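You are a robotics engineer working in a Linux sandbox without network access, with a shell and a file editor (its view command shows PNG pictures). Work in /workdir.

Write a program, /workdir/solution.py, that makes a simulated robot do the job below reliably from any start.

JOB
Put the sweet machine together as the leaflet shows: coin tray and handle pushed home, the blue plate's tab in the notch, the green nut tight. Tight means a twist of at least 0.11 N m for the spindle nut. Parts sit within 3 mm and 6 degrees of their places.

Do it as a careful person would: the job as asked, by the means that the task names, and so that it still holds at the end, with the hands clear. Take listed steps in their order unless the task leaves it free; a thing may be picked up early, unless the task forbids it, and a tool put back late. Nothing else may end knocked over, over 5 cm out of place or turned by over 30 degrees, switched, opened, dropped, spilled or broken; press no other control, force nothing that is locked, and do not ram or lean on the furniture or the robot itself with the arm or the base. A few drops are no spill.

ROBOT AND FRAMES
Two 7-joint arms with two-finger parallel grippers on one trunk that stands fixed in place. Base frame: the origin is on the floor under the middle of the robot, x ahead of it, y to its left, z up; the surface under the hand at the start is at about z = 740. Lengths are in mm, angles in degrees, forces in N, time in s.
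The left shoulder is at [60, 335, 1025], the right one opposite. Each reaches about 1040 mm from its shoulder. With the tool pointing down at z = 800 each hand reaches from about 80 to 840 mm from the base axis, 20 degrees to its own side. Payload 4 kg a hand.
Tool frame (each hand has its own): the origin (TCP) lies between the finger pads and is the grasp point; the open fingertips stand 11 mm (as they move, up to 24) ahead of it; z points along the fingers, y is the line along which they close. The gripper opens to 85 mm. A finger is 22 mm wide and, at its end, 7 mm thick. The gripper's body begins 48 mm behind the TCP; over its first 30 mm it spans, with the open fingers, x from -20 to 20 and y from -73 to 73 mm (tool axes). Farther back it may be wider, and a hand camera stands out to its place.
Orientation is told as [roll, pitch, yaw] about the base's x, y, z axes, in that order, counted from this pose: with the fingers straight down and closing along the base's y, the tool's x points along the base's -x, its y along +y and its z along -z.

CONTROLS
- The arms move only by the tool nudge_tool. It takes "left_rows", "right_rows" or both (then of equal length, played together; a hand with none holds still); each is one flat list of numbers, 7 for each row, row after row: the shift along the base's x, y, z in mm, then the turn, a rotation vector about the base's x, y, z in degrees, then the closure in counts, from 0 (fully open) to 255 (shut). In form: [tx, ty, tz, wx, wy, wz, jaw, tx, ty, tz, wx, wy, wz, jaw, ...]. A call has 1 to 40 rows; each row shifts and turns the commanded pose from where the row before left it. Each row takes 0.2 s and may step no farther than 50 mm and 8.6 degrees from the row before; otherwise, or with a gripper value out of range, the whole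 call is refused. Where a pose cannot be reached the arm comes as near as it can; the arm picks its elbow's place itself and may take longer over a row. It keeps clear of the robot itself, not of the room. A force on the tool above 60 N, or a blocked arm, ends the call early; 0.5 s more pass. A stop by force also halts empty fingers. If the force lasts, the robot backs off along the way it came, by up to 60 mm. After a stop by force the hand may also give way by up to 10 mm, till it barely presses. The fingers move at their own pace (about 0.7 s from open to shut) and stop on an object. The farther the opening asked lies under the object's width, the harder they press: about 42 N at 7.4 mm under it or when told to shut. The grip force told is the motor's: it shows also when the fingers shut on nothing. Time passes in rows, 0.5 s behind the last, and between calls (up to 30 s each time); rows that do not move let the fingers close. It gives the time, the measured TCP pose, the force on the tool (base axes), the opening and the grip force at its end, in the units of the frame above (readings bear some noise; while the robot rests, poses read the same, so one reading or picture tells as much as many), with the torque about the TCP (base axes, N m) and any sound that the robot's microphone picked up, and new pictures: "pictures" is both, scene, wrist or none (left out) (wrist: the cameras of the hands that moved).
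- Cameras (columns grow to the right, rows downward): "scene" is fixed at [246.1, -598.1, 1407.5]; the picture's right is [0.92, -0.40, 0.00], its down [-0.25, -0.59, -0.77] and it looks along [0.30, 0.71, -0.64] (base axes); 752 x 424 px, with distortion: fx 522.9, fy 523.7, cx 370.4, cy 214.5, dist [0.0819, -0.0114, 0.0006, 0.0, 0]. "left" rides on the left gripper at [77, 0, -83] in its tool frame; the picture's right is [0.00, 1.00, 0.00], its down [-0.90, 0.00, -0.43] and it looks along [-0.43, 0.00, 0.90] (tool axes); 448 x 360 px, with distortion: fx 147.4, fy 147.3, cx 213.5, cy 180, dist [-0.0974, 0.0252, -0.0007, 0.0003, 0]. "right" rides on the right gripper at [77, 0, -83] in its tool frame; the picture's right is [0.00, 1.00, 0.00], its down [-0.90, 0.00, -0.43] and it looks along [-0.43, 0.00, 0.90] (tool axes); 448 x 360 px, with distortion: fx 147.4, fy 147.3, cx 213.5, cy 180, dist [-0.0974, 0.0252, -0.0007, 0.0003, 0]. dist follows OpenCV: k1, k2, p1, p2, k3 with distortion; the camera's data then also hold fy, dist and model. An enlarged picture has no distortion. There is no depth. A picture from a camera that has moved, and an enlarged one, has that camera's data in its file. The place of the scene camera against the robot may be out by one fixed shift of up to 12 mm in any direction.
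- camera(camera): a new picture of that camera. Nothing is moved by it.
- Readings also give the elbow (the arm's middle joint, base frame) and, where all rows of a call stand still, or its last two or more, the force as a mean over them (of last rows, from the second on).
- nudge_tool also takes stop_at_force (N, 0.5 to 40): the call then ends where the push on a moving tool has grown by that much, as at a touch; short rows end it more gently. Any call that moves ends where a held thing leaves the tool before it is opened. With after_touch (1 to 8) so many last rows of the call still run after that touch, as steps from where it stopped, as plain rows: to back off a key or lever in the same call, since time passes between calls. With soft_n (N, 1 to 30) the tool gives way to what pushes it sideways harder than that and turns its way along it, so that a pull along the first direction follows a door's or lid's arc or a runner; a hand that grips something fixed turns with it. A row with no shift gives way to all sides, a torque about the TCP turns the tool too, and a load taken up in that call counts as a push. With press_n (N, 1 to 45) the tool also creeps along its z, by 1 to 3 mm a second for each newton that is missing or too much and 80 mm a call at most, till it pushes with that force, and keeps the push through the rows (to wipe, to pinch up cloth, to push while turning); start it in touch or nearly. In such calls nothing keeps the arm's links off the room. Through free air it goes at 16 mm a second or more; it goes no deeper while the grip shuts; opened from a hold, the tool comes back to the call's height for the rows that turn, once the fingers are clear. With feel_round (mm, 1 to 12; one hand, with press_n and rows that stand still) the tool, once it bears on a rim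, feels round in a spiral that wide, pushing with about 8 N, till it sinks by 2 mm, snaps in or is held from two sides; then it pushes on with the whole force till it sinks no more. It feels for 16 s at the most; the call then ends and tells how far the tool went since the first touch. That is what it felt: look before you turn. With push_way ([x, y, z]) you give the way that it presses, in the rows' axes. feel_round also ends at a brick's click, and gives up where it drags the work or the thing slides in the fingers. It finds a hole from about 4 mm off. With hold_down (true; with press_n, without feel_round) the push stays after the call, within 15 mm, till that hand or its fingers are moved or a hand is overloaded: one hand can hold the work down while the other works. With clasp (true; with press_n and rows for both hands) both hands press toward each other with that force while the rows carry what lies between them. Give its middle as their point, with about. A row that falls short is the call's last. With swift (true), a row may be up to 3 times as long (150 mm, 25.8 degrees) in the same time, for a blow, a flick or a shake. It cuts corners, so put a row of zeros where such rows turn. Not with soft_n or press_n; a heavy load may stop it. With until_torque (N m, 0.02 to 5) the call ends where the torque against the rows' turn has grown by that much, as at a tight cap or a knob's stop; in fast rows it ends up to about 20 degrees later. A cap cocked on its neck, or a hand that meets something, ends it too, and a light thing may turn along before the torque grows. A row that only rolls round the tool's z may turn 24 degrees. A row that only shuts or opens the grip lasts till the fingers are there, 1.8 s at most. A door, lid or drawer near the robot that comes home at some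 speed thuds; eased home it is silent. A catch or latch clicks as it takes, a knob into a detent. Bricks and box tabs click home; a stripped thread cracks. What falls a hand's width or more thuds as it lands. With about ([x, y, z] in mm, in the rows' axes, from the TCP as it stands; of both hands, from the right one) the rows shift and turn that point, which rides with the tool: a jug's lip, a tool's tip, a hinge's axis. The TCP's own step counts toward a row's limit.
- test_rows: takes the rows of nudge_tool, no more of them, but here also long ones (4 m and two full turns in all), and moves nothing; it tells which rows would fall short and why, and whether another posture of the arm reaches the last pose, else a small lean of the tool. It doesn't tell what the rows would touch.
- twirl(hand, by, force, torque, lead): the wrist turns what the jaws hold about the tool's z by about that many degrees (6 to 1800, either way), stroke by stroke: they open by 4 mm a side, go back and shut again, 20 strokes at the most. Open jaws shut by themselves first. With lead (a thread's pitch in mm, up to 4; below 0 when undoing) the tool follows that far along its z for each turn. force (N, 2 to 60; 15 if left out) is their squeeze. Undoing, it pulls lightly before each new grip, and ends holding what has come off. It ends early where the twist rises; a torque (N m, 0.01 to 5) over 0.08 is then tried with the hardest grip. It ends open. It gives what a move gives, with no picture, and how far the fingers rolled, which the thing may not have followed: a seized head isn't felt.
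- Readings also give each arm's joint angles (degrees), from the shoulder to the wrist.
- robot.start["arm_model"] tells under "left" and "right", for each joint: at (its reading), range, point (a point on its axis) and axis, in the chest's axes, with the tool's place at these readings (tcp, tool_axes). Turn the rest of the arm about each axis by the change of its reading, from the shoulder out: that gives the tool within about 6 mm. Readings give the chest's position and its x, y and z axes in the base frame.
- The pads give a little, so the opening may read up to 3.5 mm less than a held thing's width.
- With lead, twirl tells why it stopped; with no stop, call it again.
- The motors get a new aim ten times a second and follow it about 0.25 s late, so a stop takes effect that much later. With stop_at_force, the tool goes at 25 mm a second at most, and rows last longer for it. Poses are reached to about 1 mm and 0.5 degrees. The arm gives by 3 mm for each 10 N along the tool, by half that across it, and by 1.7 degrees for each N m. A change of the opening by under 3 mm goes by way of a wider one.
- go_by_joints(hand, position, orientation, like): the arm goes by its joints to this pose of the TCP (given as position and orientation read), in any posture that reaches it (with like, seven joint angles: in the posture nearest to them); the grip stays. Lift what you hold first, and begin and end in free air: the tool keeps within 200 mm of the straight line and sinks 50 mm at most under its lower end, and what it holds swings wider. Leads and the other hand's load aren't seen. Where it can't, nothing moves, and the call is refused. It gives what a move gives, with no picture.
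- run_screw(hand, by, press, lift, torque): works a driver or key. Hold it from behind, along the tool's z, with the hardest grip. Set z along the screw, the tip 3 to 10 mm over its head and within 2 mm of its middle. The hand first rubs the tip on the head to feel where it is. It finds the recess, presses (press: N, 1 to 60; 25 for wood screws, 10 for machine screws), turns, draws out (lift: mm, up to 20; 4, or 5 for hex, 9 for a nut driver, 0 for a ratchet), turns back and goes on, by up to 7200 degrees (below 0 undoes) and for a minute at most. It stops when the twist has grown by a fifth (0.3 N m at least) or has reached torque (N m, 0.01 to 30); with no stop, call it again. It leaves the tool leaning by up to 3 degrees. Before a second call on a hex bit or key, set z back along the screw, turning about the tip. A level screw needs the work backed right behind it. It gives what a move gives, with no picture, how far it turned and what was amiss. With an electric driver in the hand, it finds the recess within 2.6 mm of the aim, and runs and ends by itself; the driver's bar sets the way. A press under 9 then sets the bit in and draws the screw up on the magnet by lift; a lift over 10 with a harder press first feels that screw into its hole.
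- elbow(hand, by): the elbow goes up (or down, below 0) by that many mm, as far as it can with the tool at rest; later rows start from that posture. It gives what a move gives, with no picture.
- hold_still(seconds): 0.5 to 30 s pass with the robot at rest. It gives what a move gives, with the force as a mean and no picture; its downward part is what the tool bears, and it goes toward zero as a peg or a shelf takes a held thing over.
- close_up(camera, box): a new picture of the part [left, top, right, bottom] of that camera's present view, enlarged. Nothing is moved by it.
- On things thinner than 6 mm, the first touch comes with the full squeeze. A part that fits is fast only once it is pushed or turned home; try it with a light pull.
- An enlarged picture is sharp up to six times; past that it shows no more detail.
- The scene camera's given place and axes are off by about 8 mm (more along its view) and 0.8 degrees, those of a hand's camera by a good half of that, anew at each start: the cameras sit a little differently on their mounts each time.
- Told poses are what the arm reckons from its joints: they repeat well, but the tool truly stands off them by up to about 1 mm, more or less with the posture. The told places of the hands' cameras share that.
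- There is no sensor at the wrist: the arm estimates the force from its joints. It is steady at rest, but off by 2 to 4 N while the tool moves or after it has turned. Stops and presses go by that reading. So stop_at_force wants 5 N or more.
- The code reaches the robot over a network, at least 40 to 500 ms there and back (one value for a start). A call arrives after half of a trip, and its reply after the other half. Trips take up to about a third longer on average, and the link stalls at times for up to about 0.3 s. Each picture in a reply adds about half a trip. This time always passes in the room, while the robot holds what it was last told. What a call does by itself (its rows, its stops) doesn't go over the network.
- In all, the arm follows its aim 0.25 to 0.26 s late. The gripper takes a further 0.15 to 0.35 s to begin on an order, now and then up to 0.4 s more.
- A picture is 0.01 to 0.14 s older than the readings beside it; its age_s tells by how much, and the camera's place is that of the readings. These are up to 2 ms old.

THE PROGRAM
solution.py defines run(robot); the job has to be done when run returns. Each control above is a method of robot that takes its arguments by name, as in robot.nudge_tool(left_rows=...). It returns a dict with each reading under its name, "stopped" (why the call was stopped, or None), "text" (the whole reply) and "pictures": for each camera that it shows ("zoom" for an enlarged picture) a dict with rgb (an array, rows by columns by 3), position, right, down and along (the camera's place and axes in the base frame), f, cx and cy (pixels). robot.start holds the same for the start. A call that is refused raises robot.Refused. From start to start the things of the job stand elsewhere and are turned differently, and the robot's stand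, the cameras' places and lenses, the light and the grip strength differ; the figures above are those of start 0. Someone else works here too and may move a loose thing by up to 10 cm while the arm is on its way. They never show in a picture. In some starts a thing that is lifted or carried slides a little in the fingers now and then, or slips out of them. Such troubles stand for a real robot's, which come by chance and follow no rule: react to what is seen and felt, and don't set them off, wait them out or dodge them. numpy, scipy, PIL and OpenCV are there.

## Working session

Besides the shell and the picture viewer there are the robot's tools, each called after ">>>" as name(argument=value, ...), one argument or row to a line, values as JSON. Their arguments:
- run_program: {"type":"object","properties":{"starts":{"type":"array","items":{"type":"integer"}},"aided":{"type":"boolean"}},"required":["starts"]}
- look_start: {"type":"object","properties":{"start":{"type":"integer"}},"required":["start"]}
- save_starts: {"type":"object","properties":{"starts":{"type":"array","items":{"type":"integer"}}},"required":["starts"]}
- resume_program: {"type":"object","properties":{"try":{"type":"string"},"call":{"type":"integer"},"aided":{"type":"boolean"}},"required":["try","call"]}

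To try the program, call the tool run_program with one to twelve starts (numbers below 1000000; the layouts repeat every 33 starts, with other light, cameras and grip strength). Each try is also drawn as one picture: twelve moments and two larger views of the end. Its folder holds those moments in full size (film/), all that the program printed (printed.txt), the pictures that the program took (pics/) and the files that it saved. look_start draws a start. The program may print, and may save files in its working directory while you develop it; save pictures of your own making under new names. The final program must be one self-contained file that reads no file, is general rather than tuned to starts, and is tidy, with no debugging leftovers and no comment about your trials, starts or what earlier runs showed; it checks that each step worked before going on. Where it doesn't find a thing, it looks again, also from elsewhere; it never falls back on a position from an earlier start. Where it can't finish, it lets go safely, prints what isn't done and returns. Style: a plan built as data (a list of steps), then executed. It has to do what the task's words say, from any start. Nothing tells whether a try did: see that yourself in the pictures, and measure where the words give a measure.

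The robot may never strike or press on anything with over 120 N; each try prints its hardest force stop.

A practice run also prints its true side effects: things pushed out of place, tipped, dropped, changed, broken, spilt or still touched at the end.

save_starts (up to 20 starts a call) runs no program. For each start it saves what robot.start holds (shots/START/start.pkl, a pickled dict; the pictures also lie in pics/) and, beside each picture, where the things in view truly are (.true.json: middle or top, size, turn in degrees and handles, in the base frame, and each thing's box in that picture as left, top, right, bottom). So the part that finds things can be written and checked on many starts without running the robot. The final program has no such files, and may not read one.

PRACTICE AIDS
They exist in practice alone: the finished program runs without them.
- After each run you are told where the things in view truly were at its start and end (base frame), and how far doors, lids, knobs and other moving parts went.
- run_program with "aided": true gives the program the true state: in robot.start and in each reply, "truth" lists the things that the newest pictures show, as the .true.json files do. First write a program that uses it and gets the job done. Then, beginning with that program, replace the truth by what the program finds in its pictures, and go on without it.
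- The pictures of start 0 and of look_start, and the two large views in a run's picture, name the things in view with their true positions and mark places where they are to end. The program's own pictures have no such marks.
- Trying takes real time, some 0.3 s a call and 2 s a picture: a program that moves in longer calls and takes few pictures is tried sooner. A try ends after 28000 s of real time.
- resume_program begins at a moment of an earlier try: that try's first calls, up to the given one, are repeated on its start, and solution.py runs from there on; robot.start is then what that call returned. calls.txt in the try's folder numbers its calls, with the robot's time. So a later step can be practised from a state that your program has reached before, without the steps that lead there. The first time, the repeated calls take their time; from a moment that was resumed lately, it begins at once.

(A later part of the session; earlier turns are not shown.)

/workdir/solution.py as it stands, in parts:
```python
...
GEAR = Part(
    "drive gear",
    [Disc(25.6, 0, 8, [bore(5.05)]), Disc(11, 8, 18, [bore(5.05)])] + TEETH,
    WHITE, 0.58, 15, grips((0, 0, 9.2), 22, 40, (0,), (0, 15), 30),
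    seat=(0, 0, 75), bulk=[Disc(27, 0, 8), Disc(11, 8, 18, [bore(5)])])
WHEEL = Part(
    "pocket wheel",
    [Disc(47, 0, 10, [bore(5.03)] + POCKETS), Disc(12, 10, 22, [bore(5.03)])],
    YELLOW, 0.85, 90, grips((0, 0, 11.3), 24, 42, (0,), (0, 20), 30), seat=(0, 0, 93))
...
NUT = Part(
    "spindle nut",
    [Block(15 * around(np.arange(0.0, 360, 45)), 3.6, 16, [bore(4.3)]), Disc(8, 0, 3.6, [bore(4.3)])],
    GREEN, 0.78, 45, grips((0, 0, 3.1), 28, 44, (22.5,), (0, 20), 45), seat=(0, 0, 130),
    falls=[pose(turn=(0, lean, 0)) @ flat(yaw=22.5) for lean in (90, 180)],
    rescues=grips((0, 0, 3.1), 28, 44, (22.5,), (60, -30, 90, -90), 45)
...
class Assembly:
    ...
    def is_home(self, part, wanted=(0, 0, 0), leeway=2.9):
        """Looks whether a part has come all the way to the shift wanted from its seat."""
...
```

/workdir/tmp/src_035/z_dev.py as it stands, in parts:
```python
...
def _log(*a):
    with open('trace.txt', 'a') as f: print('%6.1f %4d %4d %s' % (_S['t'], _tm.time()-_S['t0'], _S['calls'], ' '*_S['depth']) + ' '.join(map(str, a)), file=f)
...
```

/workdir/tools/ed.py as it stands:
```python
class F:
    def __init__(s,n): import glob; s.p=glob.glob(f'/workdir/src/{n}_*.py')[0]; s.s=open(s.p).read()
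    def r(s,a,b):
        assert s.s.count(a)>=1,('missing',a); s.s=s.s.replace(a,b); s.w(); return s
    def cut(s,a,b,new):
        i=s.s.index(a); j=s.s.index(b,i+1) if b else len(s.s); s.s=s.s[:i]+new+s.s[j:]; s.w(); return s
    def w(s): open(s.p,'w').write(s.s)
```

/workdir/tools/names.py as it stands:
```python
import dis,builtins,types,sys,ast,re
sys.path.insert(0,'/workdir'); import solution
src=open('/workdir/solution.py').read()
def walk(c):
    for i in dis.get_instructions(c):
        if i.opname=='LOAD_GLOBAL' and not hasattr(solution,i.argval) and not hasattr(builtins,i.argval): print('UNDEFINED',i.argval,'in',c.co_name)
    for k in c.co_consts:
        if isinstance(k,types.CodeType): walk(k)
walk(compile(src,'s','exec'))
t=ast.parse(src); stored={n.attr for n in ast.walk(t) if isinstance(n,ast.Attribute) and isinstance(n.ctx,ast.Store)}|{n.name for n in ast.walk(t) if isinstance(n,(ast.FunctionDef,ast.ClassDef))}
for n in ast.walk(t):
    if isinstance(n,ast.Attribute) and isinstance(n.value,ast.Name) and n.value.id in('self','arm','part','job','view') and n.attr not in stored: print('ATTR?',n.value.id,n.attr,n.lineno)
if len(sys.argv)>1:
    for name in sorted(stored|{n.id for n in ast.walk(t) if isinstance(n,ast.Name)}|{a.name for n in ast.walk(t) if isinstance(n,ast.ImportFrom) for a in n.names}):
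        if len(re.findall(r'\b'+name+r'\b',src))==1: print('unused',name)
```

```bash
cd /workdir && ls && wc -l src/*.py && cat tools/build.sh && cat src/f_task.py | head -330
```

```text
exp
pics
runs
shots
solution.py
src
start0
tmp
tools
  237 src/a_geom.py
  131 src/b_parts.py
  261 src/c_vision.py
  153 src/d_arm.py
  177 src/e_plan.py
  592 src/f_task.py
   81 src/z_dev.py
 1632 total
#!/bin/bash
cd /workdir; cat src/[a-y]_*.py > solution.py
if [ "$1" != final ]; then cat src/z_dev.py >> solution.py; [ -n "$1" ] && echo -e "$1" >> solution.py; fi
python3 tools/names.py; rm -rf __pycache__
# ---------------------------------------------------------------- the work

Load = namedtuple("Load", "part grasp held")
Gate = namedtuple("Gate", "before after")

# Where each part is lined up and where it is then brought, as shifts from its seat.
GATES = {
    TRAY: [Gate((0, -83.5, 1.2), (0, 0, 0.1))],
    HANDLE: [Gate((0, -18, 0), (0, 0, 0))],
    GEAR: [Gate((0, 0, 73), (0, 0, 0))],
    WHEEL: [Gate((0, 0, 55), (0, 0, 0))],
    PLATE: [Gate((0, 0, 33), (0, 0, 20)), Gate((0, 0, 8), (0, 0, 0))],
    NUT: [Gate((0, 0, 18), (0, 0, 7.5))],
    GLOBE: [Gate((0, 0, 15.5), (0, 0, 0))],
    LID: [Gate((0, 0, 11), (0, 0, 0))],
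}
ENTRIES = {TRAY: (0, -RUNS[TRAY], 1.2), HANDLE: (0, -RUNS[HANDLE], 0), GLOBE: (0, 0, 58)}

# Sideways shifts at which a part is tried at a gate, in turn.
TRIES = [(0, 0), (0, 0.9), (0, -0.9), (0.8, 0), (-0.8, 0), (0, 1.8), (0, -1.8), (0.8, 1), (-0.8, -1), (-0.8, 1),
         (0.8, -1), (0, 2.7), (0, -2.7), (1.6, 0), (-1.6, 0)]

# How a part may have slid between the fingers: across them, along them, and tipped.
SLIDES, SINKS, TIPS = np.arange(-10.5, 11, 1.5), np.arange(-7.5, 8, 2.5), (-15, -10, -6, -3, 0, 3, 6, 10, 15)

STATIONS = [("right", pointing((490, -120, 1070), 0, 11)), ("left", pointing((490, 180, 1070), 0, 11)),
            ("left", pointing((600, 150, 1050), 0, 20)), ("left", pointing((400, 330, 1050), 0, 15)),
            ("right", pointing((600, -130, 1050), 0, 20)), ("right", pointing((400, -290, 1050), 0, 15)),
            ("right", pointing((370, 20, 1020), 0, 10))]
# Heading from the arm's own bearing, tilt and height of the views that measure a camera's mount.
MOUNT_VIEWS = ((0, 20, 280), (-85, 0, 200), (-85, 15, 80), (0, 0, 80), (85, 15, 80), (85, 0, 200))

PITCH, THREAD_TURNS, TIGHT = 1.25, 6, 0.11
ROLL_LIMIT = 155
EMPTY_GAP = 1.5


def entry_of(part):
    return ENTRIES.get(part, GATES[part][0].before)


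def host_of(part):
    return GLOBE if part is LID else BASE


class Assembly:
    def __init__(self, robot):
        self.robot = robot
        self.arms = {side: Arm(robot, side) for side in ("right", "left")}
        self.layout = Layout(list(self.arms.values()))
        self.frames = self.layout.frames
        self.arm, self.load, self.doubtful, self.screwed = None, None, None, 0.0
        self.fitted, self.lifted, self.calibrated, self.kept_free = [], [], [], ~self.layout.strange

    def loose(self):
        return [part for part in PARTS if part is not BASE and part not in self.fitted]

    # ------------------------------------------------------------ moving

    def use(self, arm):
        """Makes an arm the working one; the other goes out of the way."""
        if arm is not self.arm:
            for self.arm in self.arms.values():
                if self.arm is not arm:
                    self.travel(self.arm.rest)
            self.arm = arm

    def way_to(self, goal):
        """A path up, across and down to a tool pose that the arm can follow from its posture, if there is one."""
        arm, step = self.arm, 22 if self.load else 35
        goal, body = arm.within_reach(goal), hand_skin(round(max(arm.opening, arm.gap)))
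        if self.load:
            body = np.vstack([body, carry(self.load.held, self.load.part.skin)])
        for winding in arm.windings(goal):
            across = self.layout.lifted_clear([arm.aim] + between(arm.aim, goal, step, winding), body, bool(self.load))
            path = [arm.within_reach(tool) for ends in pairwise([arm.aim, *across, goal, goal])
                    for tool in between(*ends, 1.3 * step)]
            if arm.can_follow(path):
                return path
        return None

    def travel(self, goal):
        """Goes through free air to a tool pose, unwinding the arm first where it needs that."""
        arm = self.arm
        if length(arm.aim[:3, 3] - arm.tool[:3, 3]) > 3:
            arm.aim = arm.tool
        path = self.way_to(goal) if self.load or not arm.is_wound() else None
        if not path:
            arm.unwind()
            path = self.way_to(goal)
        self.checked(arm.follow(path) if path else "the arm finds no way to go")

    def checked(self, stopped):
        """Raises where a move was stopped or the fingers no longer hold their part as they should."""
        if self.load and abs(self.arm.gap - self.load.grasp.grip.width) > 3.5:
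            raise Trouble(f"the {self.load.part.name} is not firm in the fingers")
        if stopped:
            raise Trouble(stopped)

    # ------------------------------------------------------------ looking

    def view_of(self, part, frame, margin=15):
        screens = self.layout.screens(part)
        if self.load and self.load.part is not part and self.load.part.opaque:
            screens.append((self.load.part.bulk, self.arm.tool @ self.load.held))
        return self.arm.look_at(carry(frame, part.middle), part.size + margin, screens)

    def place(self, part, frame):
        """Notes where a part is; what is fitted to the base moves with it."""
        if part is BASE:
            for rider in self.fitted:
                self.frames[rider] = frame @ inverse(self.frames[BASE]) @ self.frames[rider]
        self.frames[part] = frame

    def search(self, part, wide, to_beat=0.0):
        """Looks closely at the likeliest places in a wide view; gives the merit of the best find so far.

        From above an upturned part shows the upright outline as well, so a fallen pose wins a near tie.
        """
        rests = part.rests if part in self.lifted else part.rests[:1]
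        spread, depths = (ON_TABLE, (0,)) if self.arm in self.calibrated else (UPRIGHT, (-9, 0, 9))
        options = candidates(wide, part, rests)
        for option in options[:3]:
            middle = carry(option.frame, part.middle)
            if (option.score > max(0.15, 0.7 * options[0].score, to_beat) and abs(middle[1] - wide.camera[1, 3]) < 200
                    and not any(length(middle[:2] - carry(frame, other.middle)[:2]) < 0.7 * other.radius
                                for other, frame in self.frames.items() if other.radius > part.radius)):
                view = self.view_of(part, option.frame)
                for rest, depth in product(rests, depths):
                    found = recognise(view, part, flat(*middle[:2], TABLE + depth) @ rest, 15, spread)
                    merit = option.score * found.score * (1.13 if lean_of(rest) > 45 else 1)
                    if (found.score > SURE and merit > to_beat
                            and (part is BASE or view.shows(carry(found.frame, part.skin)).mean() > 0.6)):
                        to_beat = merit
                        self.place(part, at_height(found.frame, TABLE + rest[2, 3]))
        return to_beat

    def survey(self):
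        """Finds the base and every loose part, from as many places as that takes."""
        merits, views = {part: 0.0 for part in [BASE] + self.loose()}, []
        for side, station in STATIONS:
            self.use(self.arms[side])
            self.arm.opening = 85
            self.travel(station)
            views.append(self.arm.look_wide())
            merits = {part: self.search(part, views[-1], merit) for part, merit in merits.items()}
            missing = [part.name for part in merits if not merits[part] and not (part is BASE and GEAR in self.fitted)]
            if len(views) > 1 and not missing:
                return self.layout.map_table(views)
        raise Trouble("found no " + ", no ".join(missing))

    def measure(self, part, swing=20):
        """Looks at a part where it should be, else round about; gives how far it was from there."""
        before = self.frames[part]
        found = recognise(self.view_of(part, before), part, before, 15, swing=swing)
        if found.score > SURE:
            self.place(part, found.frame)
        elif part in self.fitted or not self.search(part, self.arm.look_wide()):
            raise Trouble(f"the {part.name} is not where it was")
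        return length(carry(self.frames[part], part.skin) - carry(before, part.skin)).max()

    def measure_load(self):
        """Looks how the held part lies in the fingers; one that goes in from the front has to hang level."""
        part, tool = self.load.part, self.arm.tool
        before = tool @ self.load.held
        view, pivot = self.view_of(part, before, 8), before @ self.load.grasp.grip.pivot

        def best_of(spread, sinks=(0,), tips=(0,)):
            guesses = [shifted(pivot, (x, 0, z, 0, tip, 0)) @ before for x, z, tip in product(SLIDES, sinks, tips)]
            return best_fit(view, part, [before] + likeliest(view, part, guesses), spread, pivot)

        if part in RUNS:
            found, needed = best_of(HELD_LEVEL), max(0.65, best_of(HELD_TIPPED, tips=TIPS).score - 0.2)
        else:
            found, needed = best_fit(view, part, [before], HELD_ANYHOW, pivot), 0.5
            if found.score < 0.9:
                found = best_of(HELD_ANYHOW, SINKS, TIPS)
        if found.score < needed:
            raise Trouble(f"the {part.name} does not lie in the fingers as it should")
        self.load = self.load._replace(held=inverse(tool) @ found.frame)

    def calibrate(self, side):
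        """Finds how a hand's camera sits on its mount, from views all round one part."""
        arm = self.arms[side]
        self.use(arm)
        part = min((WHEEL, PLATE), key=lambda target: length(self.frames[target][:3, 3] - arm.shoulder))
        frame, views = self.frames[part], []
        middle = carry(frame, part.middle)
        for heading, tilt, height in MOUNT_VIEWS:
            tool = pointing(middle, arm.bearing(pointing(middle)) + heading, tilt) @ flat(x=-height / 4, z=-height)
            while self.layout.crowding(arm.within_reach(tool), 85) > 0.3:
                tool = raised(tool, 15)
            self.travel(raised(tool, 10))
            views.append(self.view_of(part, frame, 20))
        frame, change = fit(views, part, frame, ON_TABLE + MOUNT_PLAY, (12, 10, 8, 6, 4, 3, 2, 1.3, 0.8, 0.5, 0.5))
        for view in views:
            view.camera = view.camera @ pose(change[6:9], change[9:])
        if min(agreement(view, part, frame) for view in views) < 0.5:
            raise Trouble(f"the {side} camera's views of the {part.name} disagree")
        arm.mount = arm.mount @ pose(change[6:9], change[9:])
        self.calibrated.append(arm)

    # ------------------------------------------------------------ taking and putting down

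    def take(self, part, choose):
        """Grips a part by the grasp that choose gives for where it lies, after a close look."""
        for _ in range(4):
            grasp = choose()
            if np.isinf(grasp.cost):
                raise Trouble(f"cannot get at the {part.name}")
            self.use(grasp.arm)
            self.arm.opening = grasp.grip.opening
            self.travel(raised(self.frames[part] @ grasp.grip.tool, HOVER))
            if self.measure(part) < 8:
                break
        else:
            raise Trouble(f"the {part.name} does not stay put")
        tool = self.frames[part] @ grasp.grip.tool
        self.arm.settle(self.arm.within_reach(tool @ flat(z=-32)), tool[:3, 2])
        self.checked(self.arm.move(tool, 5, stop_at_force=14))
        self.arm.open(0)
        x, _, z = carry(inverse(self.arm.tool), tool[:3, 3])
        self.load = Load(part, grasp, pose((x, 0, z)) @ inverse(grasp.grip.tool))
        self.checked(None)

    def lift(self):
        del self.frames[self.load.part]
        self.lifted.append(self.load.part)
        self.checked(self.arm.move(raised(self.arm.aim, 12), 4))

    def let_go(self):
        """Eases off, opens the fingers and draws them clear."""
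        arm, load = self.arm, self.load
        self.place(load.part, arm.tool @ load.held)
        self.load = None
        if length(arm.aim[:3, 3] - arm.tool[:3, 3]) > 1:
            arm.move(pose(arm.tool[:3, 3] - arm.aim[:3, 3]) @ arm.aim)
        self.draw_back(load.grasp.grip.opening)

    def draw_back(self, opening):
        arm = self.arm
        arm.open(opening)
        self.checked(arm.follow([arm.within_reach(arm.aim @ flat(z=-back)) for back in (3, 8, 16, 28, 42, HOVER, HOVER)]))

    def put_down(self, spot):
        self.travel(raised(spot, 40) @ inverse(self.load.held))
        self.arm.move(raised(spot, -1) @ inverse(self.load.held), 4, stop_at_force=12)
        self.checked(None)
        part = self.load.part
        self.let_go()
        self.frames[part] = spot
        self.measure(part)

    def seat(self, part):
        return flat(*self.frames[host_of(part)][:2, 3], TABLE, yaw_of(self.frames[BASE])) @ part.seat

    def fitting_grasp(self, part, frame):
        route = [self.seat(part) @ pose(shift) for shift in (entry_of(part), GATES[part][-1].after)]
        return self.layout.best_grasp(part, frame, route, self.arm)

    def shift_aside(self, part, suits=lambda spot: True, rest=0):
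        """Moves a part to the nearest free spot that suits, turned so that it is easy to take again."""
        for spot in self.layout.free_spots(part, self.frames[part], self.kept_free, rest):
            def choose():
                return self.layout.best_grasp(part, self.frames[part], [spot], self.arm)

            if choose().cost < np.inf and suits(spot):
                self.take(part, choose)
                self.lift()
                return self.put_down(spot @ self.load.grasp.spin)
        raise Trouble(f"no room to move the {part.name} to")

    def stand_up(self, part):
        """Stands a fallen part up by a quarter turn; if need be, it is first laid on its side so that this can be done."""
        def suits(frame):
            upright = flat(*carry(frame, part.middle)[:2], TABLE) @ part.rests[0]
            return self.layout.best_grasp(part, frame, [upright], self.arm).cost < np.inf

        if not suits(self.frames[part]):
            self.shift_aside(part, suits, rest=1)
        self.shift_aside(part)

    # ------------------------------------------------------------ the base

    def make_room(self):
        """Brings the base within reach with its front to the robot, and clears the tray's way."""
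        for _ in range(10):
            stand = self.layout.best_stand(self.loose())
            if stand.frame is None:
                raise Trouble("there is no place for the base")
            self.kept_free = stand.room
            stays = stand.frame is self.frames[BASE]
            for part in stand.blockers:
                self.shift_aside(part)
            self.kept_free = np.zeros_like(stand.room)
            if stays:
                return
            if not stand.blockers:
                self.drag(stand.frame)
        raise Trouble("the base does not go where it is needed")

    def drag(self, stand):
        """Slides the base by its rim toward a stand, first shifting and then turning it, as far as one grip allows."""
        def course():
            halfway = flat(*stand[:3, 3], yaw_of(self.frames[BASE]))
            return (glide(self.frames[BASE], halfway, int(length(stand[:3, 3] - self.frames[BASE][:3, 3]) / 15) + 2)
                    + glide(halfway, stand, int(abs(wrap(yaw_of(stand) - yaw_of(halfway))) / 12) + 2)[1:])

        def costs(arm, grip):
            each = np.array([arm.strain(raised(frame @ grip.tool, 25))
                             + self.layout.crowding(frame @ grip.tool, grip.opening, BASE) for frame in course()])
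            return each[np.isfinite(np.cumsum(each))]

        def choose():
            options = [(arm, grip, costs(arm, grip)) for arm, grip in product(self.arms.values(), BASE.grips)]
            return min((Grasp(grip.cost + each.max() - len(each) / 2 if len(each) > 1 else np.inf, arm, grip, None)
                        for arm, grip, each in options), key=lambda grasp: grasp.cost)

        self.take(BASE, choose)
        arm, grip = self.arm, self.load.grasp.grip
        path = [arm.aim]
        for frame in course()[:len(costs(arm, grip))]:
            path += between(path[-1], raised(frame @ grip.tool, 4), 5, turn_step=5)
        arm.follow(path + [raised(path[-1], -4)], stop_at_force=38)
        self.let_go()
        self.place(BASE, flat(*self.frames[BASE][:2, 3], TABLE, yaw_of(self.frames[BASE])))
        self.measure(BASE, swing=40)

    # ------------------------------------------------------------ fitting
```

```bash
cd /workdir && sed -n 330,600p src/f_task.py; cat src/z_dev.py
```

```text
    def fit_part(self, part):
        """Takes a part, lines it up by eye and slides it onto its seat."""
        if lean_of(self.frames[part]) > 45:
            self.stand_up(part)
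        if part not in self.fitted and np.isinf(self.fitting_grasp(part, self.frames[part]).cost):
            self.shift_aside(part, lambda spot: self.fitting_grasp(part, spot).cost < np.inf)
        self.take(part, lambda: self.fitting_grasp(part, self.frames[part]))
        self.doubtful = part
        started = part in self.fitted
        if started:
            self.fitted.remove(part)
            del self.frames[part]
        else:
            self.lift()
            self.bring()
        home = started and part in RUNS and self.push(self.tool_at((0, 0, 0)), self.seat(part)[:3, 1]) < 2.2
        if not home and not all(self.pass_gate(gate) for gate in GATES[part]):
            self.arm.move(self.tool_at(entry_of(part)), 5)
            raise Trouble(f"the {part.name} does not go in")
        self.fitted.append(part)
        self.let_go()
        self.verify(part, GATES[part][-1].after)
        self.doubtful = None

    def keep_home(self, part):
        """Looks at a part that was fitted earlier, and pushes it again unless it is well home."""
        self.doubtful = part
        if part in self.fitted and self.is_home(part, leeway=1.7):
            self.doubtful = None
        else:
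            self.fit_part(part)

    def tool_at(self, shift):
        """The tool's pose that has the held part at a shift from its seat."""
        return self.seat(self.load.part) @ pose(shift) @ self.load.grasp.spin @ inverse(self.load.held)

    def bring(self):
        """Carries the held part to where its way in begins, with a look at it and at what it goes onto."""
        arm, part = self.arm, self.load.part
        up, back = {TRAY: (50, 15), HANDLE: (45, 15), GLOBE: (15, 0)}.get(part, (22, part.radius + 10))
        for _ in range(3):
            entry = self.tool_at(entry_of(part))
            self.travel(pose(up * UP - back * around(heading_of(entry))) @ entry)
            if self.measure(host_of(part)) < 10:
                break
        self.measure_load()
        entry = self.tool_at(entry_of(part))
        self.checked(arm.move(arm.within_reach(raised(entry, 12))) or arm.move(entry, 5))

    def pass_gate(self, gate):
        """Slides the held part through a gate, trying a little to the side where it catches; tells if it went."""
        arm = self.arm
        self.checked(arm.move(self.tool_at(gate.before), 5))
        for x, y in TRIES:
            self.measure_load()
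            start, goal = self.tool_at(gate.before), self.tool_at(gate.after)
            way = unit(goal[:3, 3] - start[:3, 3])
            aside = x * start[:3, 1] + y * np.cross(way, start[:3, 1])
            arm.settle(pose(aside) @ start, way)
            arm.move(pose(aside + 6.5 * way) @ start, 2)
            self.checked(None)
            entered = (arm.aim - arm.tool)[:3, 3] @ way < 1.6
            if entered and self.push(pose(aside) @ goal, way) < (5.5 if self.load.part in RUNS else 2.2):
                return True
            self.checked(arm.move(pose(aside) @ start, 4))
        return False

    def push(self, goal, way):
        """Pushes the held part gently along a way, a little past a tool pose; gives how far it stayed short."""
        self.arm.move(pose(1.5 * way) @ goal, 4, stop_at_force=12)
        self.checked(None)
        return (goal - self.arm.tool)[:3, 3] @ way

    def seating(self, part, expected=None):
        """Looks for a part on its way into the base, first in the pose expected; tells if it is there."""
        seat, way = self.seat(part), np.array(GATES[part][0].before, float)
        spread = IN_FRONT if part in RUNS else ON_RIM if part in (GLOBE, LID) else ON_SPINDLE
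        found = NOTHING
        if expected is not None:
            found = best_fit(self.view_of(part, expected), part, [expected], spread, expected)
        if found.score < 0.85:
            view = self.view_of(part, seat @ pose(way / 2), 10 + length(way) / 3)
            guesses = [guess for share in np.linspace(0, 1, int(length(way) / 3) + 2)
                       for guess in turned(part, seat @ pose(share * way), 0 if part in RUNS else 180, (0, 0, 0))]
            found = max([found] + [best_fit(view, part, [guess], spread, guess) for guess in likeliest(view, part, guesses)],
                        key=lambda sighting: sighting.score)
        if found.score < (SURE if expected is None else 0.6):
            return False
        self.place(part, found.frame)
        return True

    def face(self, part, anew=False):
        """Has a camera look at a part's seat, from a new place if need be, and measures the base from there."""
        def station(arm):
            if part in RUNS:
                return arm.within_reach(self.frames[BASE] @ pointing((0, -170, 105), 90, 30))
            over = self.seat(part)[:3, 3] + (part.skin[:, 2].max() + entry_of(part)[2] + 35) * UP
            return arm.within_reach(pointing(over, arm.bearing(pointing(over)), 10))

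        if anew or part in RUNS:
            self.use(min(self.arms.values(), key=lambda arm: arm.strain(station(arm)) + 2 * (arm is not self.arm)))
            if np.isinf(self.arm.strain(station(self.arm))):
                raise Trouble(f"cannot get a view of the {part.name}'s place")
            self.arm.opening = 85
            self.travel(station(self.arm))
        if part not in (GLOBE, LID):
            self.measure(BASE)

    def is_home(self, part, wanted=(0, 0, 0), leeway=2.9):
        """Looks whether a part has come all the way to the shift wanted from its seat."""
        self.face(part)
        seat = self.seat(part) @ pose(wanted)
        expected = seat if part in RUNS else seat @ flat(yaw=yaw_of(inverse(seat) @ self.frames[part]))
        if not self.seating(part, expected):
            raise Trouble(f"the {part.name} is not to be seen in its place")
        relative = inverse(seat) @ self.frames[part]
        marks = part.skin[part.skin[:, 1] > 50] if part is PLATE else part.skin
        short = np.max((carry(relative, marks) - marks) @ unit(np.array(GATES[part][0].before)))
        angle = abs(yaw_of(relative)) if part is PLATE else lean_of(relative)
        _log('VERIFY', part.name, _f(relative[:3, 3]), _f(turn_of(relative)), '%.1f' % short)
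        return short < leeway and angle < 5.5 and (part in RUNS or length(relative[:2, 3]) < 2.3)

    def verify(self, part, wanted=(0, 0, 0)):
        if not self.is_home(part, wanted):
            raise Trouble(f"the {part.name} does not sit right")

    def over_nut(self, arm):
        """The tool's pose on the nut's flats that leaves the most room to screw it down."""
        nut = flat(*self.frames[BASE][:2, 3], self.frames[NUT][2, 3], yaw_of(self.frames[NUT]))
        return min((nut @ grip.tool for grip in NUT.grips if not grip.cost),
                   key=lambda tool: abs(wrap(heading_of(tool) - arm.bearing(tool) - 110)))

    def sunk(self, angle=0.0):
        """How far the nut has gone down its thread once it is turned on by an angle."""
        return PITCH * min((self.screwed + angle) / 360, THREAD_TURNS)

    def stroke(self, top):
        """Turns the nut on as far as the wrist or the nut goes; tells if it stopped and bore the twist.

        The twist is read from how much the torque drops as the fingers open, which is free of the reading's drift.
        """
        arm, grip = self.arm, NUT.grips[0]
        arm.settle(raised(top, -self.sunk()), -UP)
        arm.open(0)
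        if abs(arm.gap - grip.width) > 3.5:
            raise Trouble("the nut is not between the fingers")
        free, most, angles = 360 * THREAD_TURNS - 90 - self.screwed, ROLL_LIMIT - arm.roll, [0.0]
        while angles[-1] < most:
            angles.append(min(most, angles[-1] + (15 if angles[-1] < free else 2)))
        press = 0 if self.screwed else 1.5
        stopped = arm.follow([raised(top, -self.sunk(angle) - press) @ flat(yaw=angle) for angle in angles],
                             until_torque=0.7 if free > most else 0.35)
        if stopped:
            arm.follow([arm.aim @ flat(yaw=angle) for angle in (0.5, 1, 1.5, 2, 2, 2)])
        twist = arm.twist
        arm.open(grip.opening)
        self.screwed += wrap(heading_of(top) - heading_of(arm.aim) - most / 2) + most / 2
        _log('STROKE %.0f relief %.2f' % (self.screwed, twist - arm.twist), bool(stopped))
        if length((arm.tool - top)[:2, 3]) > 4:
            raise Trouble("the hand has strayed from the nut")
        return bool(stopped) and twist - arm.twist > 2.5 * TIGHT

    def tighten(self):
        """Screws the nut down, stroke by stroke, till it is tight."""
        self.use(min(self.arms.values(), key=lambda arm: length(arm.wrist(self.over_nut(arm))) - 10 * (arm is self.arm)))
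        arm = self.arm
        arm.opening = NUT.grips[0].opening
        self.travel(raised(self.over_nut(arm), 30))
        if self.measure(BASE) > 8 or not self.seating(NUT, self.frames[NUT]):
            raise Trouble("the nut is not where it was")
        self.checked(arm.move(self.over_nut(arm), 5, stop_at_force=14))
        top, before = raised(self.over_nut(arm), self.sunk()), self.screwed
        for number in count(1):
            if self.stroke(top @ flat(yaw=heading_of(top) - heading_of(arm.aim))):
                break
            if number == 25 or self.screwed - before > 360 * (THREAD_TURNS + 2):
                raise Trouble("the nut does not come tight")
            back = NUT.period * ((ROLL_LIMIT + arm.roll) // NUT.period)
            self.checked(arm.follow([arm.aim @ flat(yaw=-angle) for angle in np.linspace(0, back, 15)]))
        self.draw_back(arm.opening)
        self.verify(NUT)
        self.verify(PLATE)

    def stand_back(self):
        for self.arm in (self.arm, *self.arms.values()):
            self.travel(self.arm.rest)

    # ------------------------------------------------------------ mishaps

    def free_hand(self):
        """Puts down what the working hand holds, and draws the fingers clear."""
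        arm, load = self.arm, self.load
        if load and load.part not in self.frames and arm.gap > EMPTY_GAP:
            self.load = load._replace(grasp=load.grasp._replace(grip=load.grasp.grip._replace(width=arm.gap)))
            for spot in self.layout.free_spots(load.part, arm.tool @ load.held, self.kept_free):
                tool = spot @ inverse(load.held)
                if arm.strain(tool) + self.layout.crowding(tool, load.grasp.grip.opening) < 3:
                    return self.put_down(spot)
        self.load = None
        self.draw_back(load.grasp.grip.opening if load else arm.opening or NUT.grips[0].opening)

    def recover(self):
        """Frees the hand after a mishap and looks the machine and the table over afresh."""
        self.free_hand()
        part = self.doubtful
        if part:
            self.fitted = [other for other in self.fitted if other is not part]
            self.frames.pop(part, None)
            with suppress(Trouble):
                self.face(part, anew=True)
                if self.seating(part):
                    self.fitted.append(part)
        self.survey()
        if part not in self.fitted:
            self.doubtful = None
        if len(self.calibrated) == len(self.arms) and not self.fitted:
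            self.make_room()


Step = namedtuple("Step", "what action arguments")

PLAN = [
    Step("find the parts", Assembly.survey, ()),
    Step("measure the left camera's mount", Assembly.calibrate, ("left",)),
    Step("measure the right camera's mount", Assembly.calibrate, ("right",)),
    Step("measure where the parts lie", Assembly.survey, ()),
    Step("make room in front of the base", Assembly.make_room, ()),
    Step("push the coin tray home", Assembly.fit_part, (TRAY,)),
    Step("bring the spindle within reach", Assembly.make_room, ()),
    Step("see that the coin tray is still home", Assembly.keep_home, (TRAY,)),
    Step("push the wing handle home", Assembly.fit_part, (HANDLE,)),
    Step("put the drive gear on the spindle", Assembly.fit_part, (GEAR,)),
    Step("put the pocket wheel on the spindle", Assembly.fit_part, (WHEEL,)),
    Step("put the cover plate on, its tab in the notch", Assembly.fit_part, (PLATE,)),
    Step("put the nut on the spindle", Assembly.fit_part, (NUT,)),
    Step("tighten the nut", Assembly.tighten, ()),
    Step("put the globe on", Assembly.fit_part, (GLOBE,)),
    Step("put the lid on", Assembly.fit_part, (LID,)),
    Step("see that the wing handle is still home", Assembly.keep_home, (HANDLE,)),
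    Step("take the hands away", Assembly.stand_back, ()),
]
ATTEMPTS = 6


def run(robot):
    job = Assembly(robot)
    for number, step in enumerate(PLAN):
        for attempt in range(ATTEMPTS):
            try:
                if attempt:
                    job.recover()
                step.action(job, *step.arguments)
                break
            except (Trouble, robot.Refused) as trouble:
                print(f"{step.what}: {trouble}")
        else:
            with suppress(Trouble, robot.Refused):
                job.free_hand()
                job.stand_back()
            print("Not done: " + "; ".join(left.what for left in PLAN[number:]))
            return
    print("The sweet machine is put together.")


# ---- development logging (not part of the final program)
import pickle as _pk, time as _tm, traceback as _tb
_S = dict(t=0, calls=0, depth=0, views=[], t0=_tm.time(), truth={}, job=None, troubles=0)
_TN = {BASE:'sweet machine base',TRAY:'coin tray',HANDLE:'wing handle',GEAR:'drive gear',WHEEL:'pocket wheel',PLATE:'cover plate',NUT:'spindle nut',GLOBE:'sweet machine globe',LID:'sweet machine lid'}
def _f(a, n=1): return '[' + ' '.join('%.*f' % (n, x) for x in np.ravel(a)) + ']'
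def _P(F):
    if F is None: return 'None'
    return _f(F[:3,3]) + (' h%.1f t%.1f' % (heading_of(F), 180-lean_of(F)) if F[2,2] < 0 else ' y%.1f l%.1f' % (yaw_of(F), lean_of(F)))
def _s(a):
    if isinstance(a, Part): return a.name
    if isinstance(a, Arm): return a.side
    if isinstance(a, np.ndarray): return _P(a) if a.shape == (4,4) else _f(a) if a.size < 13 else 'arr'
    if isinstance(a, float): return '%.2f' % a
    if isinstance(a, Stand): return 'Stand(%.1f %s %s)' % (a.cost, _P(a.frame), _s(a.blockers))
    if isinstance(a, (list, tuple)): return '(' + ','.join(map(_s, a)) + ')' if len(a) < 8 else 'list%d' % len(a)
    return str(a)[:90] if isinstance(a, (str, int, type(None), np.bool_)) else '.'
def _log(*a):
    with open('trace.txt', 'a') as f: print('%6.1f %4d %4d %s' % (_S['t'], _tm.time()-_S['t0'], _S['calls'], ' '*_S['depth']) + ' '.join(map(str, a)), file=f)
def _wrap(cls, name):
    fn = getattr(cls, name)
    def w(self, *a, **k):
        _log('>', name, *map(_s, a)); _S['depth'] += 1
        try: r = fn(self, *a, **k)
        except Trouble as e:
            if not hasattr(e, 'seen'): e.seen = 1; _log('TROUBLE', e); _S['troubles'] += 1
            raise
        finally: _S['depth'] -= 1
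        if r is not None: _log('<', name, _s(r))
        if name == 'measure_load':
            d = self.load.held @ self.load.grasp.grip.tool; _log('  HELD', self.load.part.name, _f(self.load.held[:3,3]-inverse(self.load.grasp.grip.tool)[:3,3], 2), _f(turn_of(d)))
        return r
    setattr(cls, name, w)
for _n in [n for n in vars(Assembly) if not n.startswith('_') and n not in ('use','checked','view_of','place','route','fitting_grasp','search','tool_at','seat','way_to','over_nut','sunk','loose')]: _wrap(Assembly, _n)
_wrap(Layout, 'best_stand'); _wrap(Arm, 'unwind')
PLAN = [st._replace(action=getattr(Assembly, st.action.__name__)) for st in PLAN]
_vi = View.__init__
def _vinit(self, picture, mount, screens=()):
    _vi(self, picture, mount, screens); self.n = len(_S['views']); j = _S['job']
    _S['views'].append(dict(pic={**picture, 'rgb': cv2.imencode('.png', picture['rgb'])[1]}, mount=mount, tool=j.arm.tool, gap=j.arm.gap, side=j.arm.side, fits=[], t=_S['t'],
        frames={p.name: F.copy() for p, F in j.frames.items()}, load=j.load and (j.load.part.name, j.load.held, j.load.grasp.grip.tool), truth=dict(_S['truth'])))
View.__init__ = _vinit
_bf = best_fit
def best_fit(view, part, guesses, spread, pivot=None):
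    r = _bf(view, part, guesses, spread, pivot)
    _S['views'][view.n]['fits'].append((part.name, r.score, r.frame, guesses[0] if len(guesses) else None, spread))
    t = _S['truth'].get(_TN[part]); e = ''
    if t and r.frame is not None: e = 'TRUE d%s y%.0f l%.0f' % (_f(carry(r.frame, part.middle*(1,1,0))[:2]-t['centre'][:2]), t['yaw'], t['tilt']) + ' z%.0f' % t['foot_top_z'][0]
    _log('  FIT v%d' % view.n, part.name, '%.2f' % r.score, _P(r.frame), 'n%d' % len(guesses), e)
    return r
_ft = fit
def fit(views, part, guess, spread, reaches, pivot=None):
    r = _ft(views, part, guess, spread, reaches, pivot)
    if len(spread) > 6: _log('  MOUNT', _f(r[1], 2))
    return r
class _Robot:
    def __init__(self, r): self.r = r; self.start = r.start; self.Refused = r.Refused
    def __getattr__(self, name):
        def call(**k):
            try: r = getattr(self.r, name)(**k)
            except self.r.Refused as e: _log('REFUSED', name, e); raise
            _S['calls'] += 1; _S['t'] = r.get('t', _S['t'])
            if r.get('truth'): _S['truth'].update({t['name']: t for t in r['truth']})
            if name == 'test_rows' and 'every row is in reach' not in r: _log('  TEST', r['text'][:260].replace('\n', ' '))
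            if name in ('nudge_tool', 'go_by_joints', 'hold_still'):
                h = k.get('hand') or ('left' if 'left_rows' in k else 'right' if 'right_rows' in k else _S['job'].arm.side); rows = np.reshape(k.get(h+'_rows', []), (-1, 7))
                x = [(q, r[q]) for q in r if not q.startswith(('stopped','left_','right_','chest','right joints','left joints')) and q not in ('text','pictures','truth','t')]
                _log('  .', name[0], h[0], len(rows), _f(rows[:, :3].sum(0)), {q: v for q, v in k.items() if 'rows' not in q and np.size(v) == 1} or '', '->', _f(r[h+'_position']), _f(r[h+'_orientation']), 'e', _f(np.array(r[h+'_position'])-_S['job'].arms[h].aim[:3,3]-rows[:, :3].sum(0)), 'F', _f(r[h+'_ft_force'], 0), 'Tz', r[h+'_ft_torque'][2], 'g', r[h+'_finger_gap'], '%.0f' % r[h+'_gripper_force'], 'q', _f(r[h+'_joint angles'], 0), (r['stopped'] or '')[11:100], x or '')
            return r
        return call
_ai = Assembly.__init__
def _ainit(self, robot): _S['job'] = self; _ai(self, robot)
Assembly.__init__ = _ainit
_run = run
def run(robot):
    try: _run(_Robot(robot))
    except Exception: _log(_tb.format_exc()); print(_tb.format_exc()[-700:])
    finally:
        L = _S['job'].layout
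        _pk.dump(dict(views=_S['views'], maps=(L.bare_depth, L.strange_depth, L.strange)), open('views.pkl', 'wb')); print('t', _S['t'], 'real', round(_tm.time()-_S['t0']), 'views', len(_S['views']))
```

```bash
cd /workdir && cat > /tmp/e.py <<'EOF'
from ed import F
F('f').r('''        if not self.is_home(part, wanted):
''', '''        if not self.is_home(part, wanted, 4 if part in (GEAR, WHEEL, NUT) else 2.9):
''').r('def is_home(self, part, wanted=(0, 0, 0), leeway=2.9):', 'def is_home(self, part, wanted, leeway):').r('self.is_home(part, leeway=1.7)', 'self.is_home(part, (0, 0, 0), 1.7)')
EOF
cd tools && PYTHONPATH=.:$PYTHONPATH python3 /tmp/e.py; cd ..
cat > tools/build.sh <<'EOF'
#!/bin/bash
cd /workdir
if [ "$1" != final ]; then cat src/[a-y]_*.py src/z_dev.py > solution.py; [ -n "$1" ] && echo -e "$1" >> solution.py
else cat src/[a-y]_*.py | grep -v '^ *_log(' > solution.py; fi
python3 tools/names.py; rm -rf __pycache__
EOF
tools/build.sh; python3 tools/names.py x; grep -n "is_home" solution.py
```

```text
unused __getattr__
unused hasattr
unused setattr
unused type
unused vars
1317:        if part in self.fitted and self.is_home(part, (0, 0, 0), 1.7):
1398:    def is_home(self, part, wanted, leeway):
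1413:        if not self.is_home(part, wanted, 4 if part in (GEAR, WHEEL, NUT) else 2.9):
```

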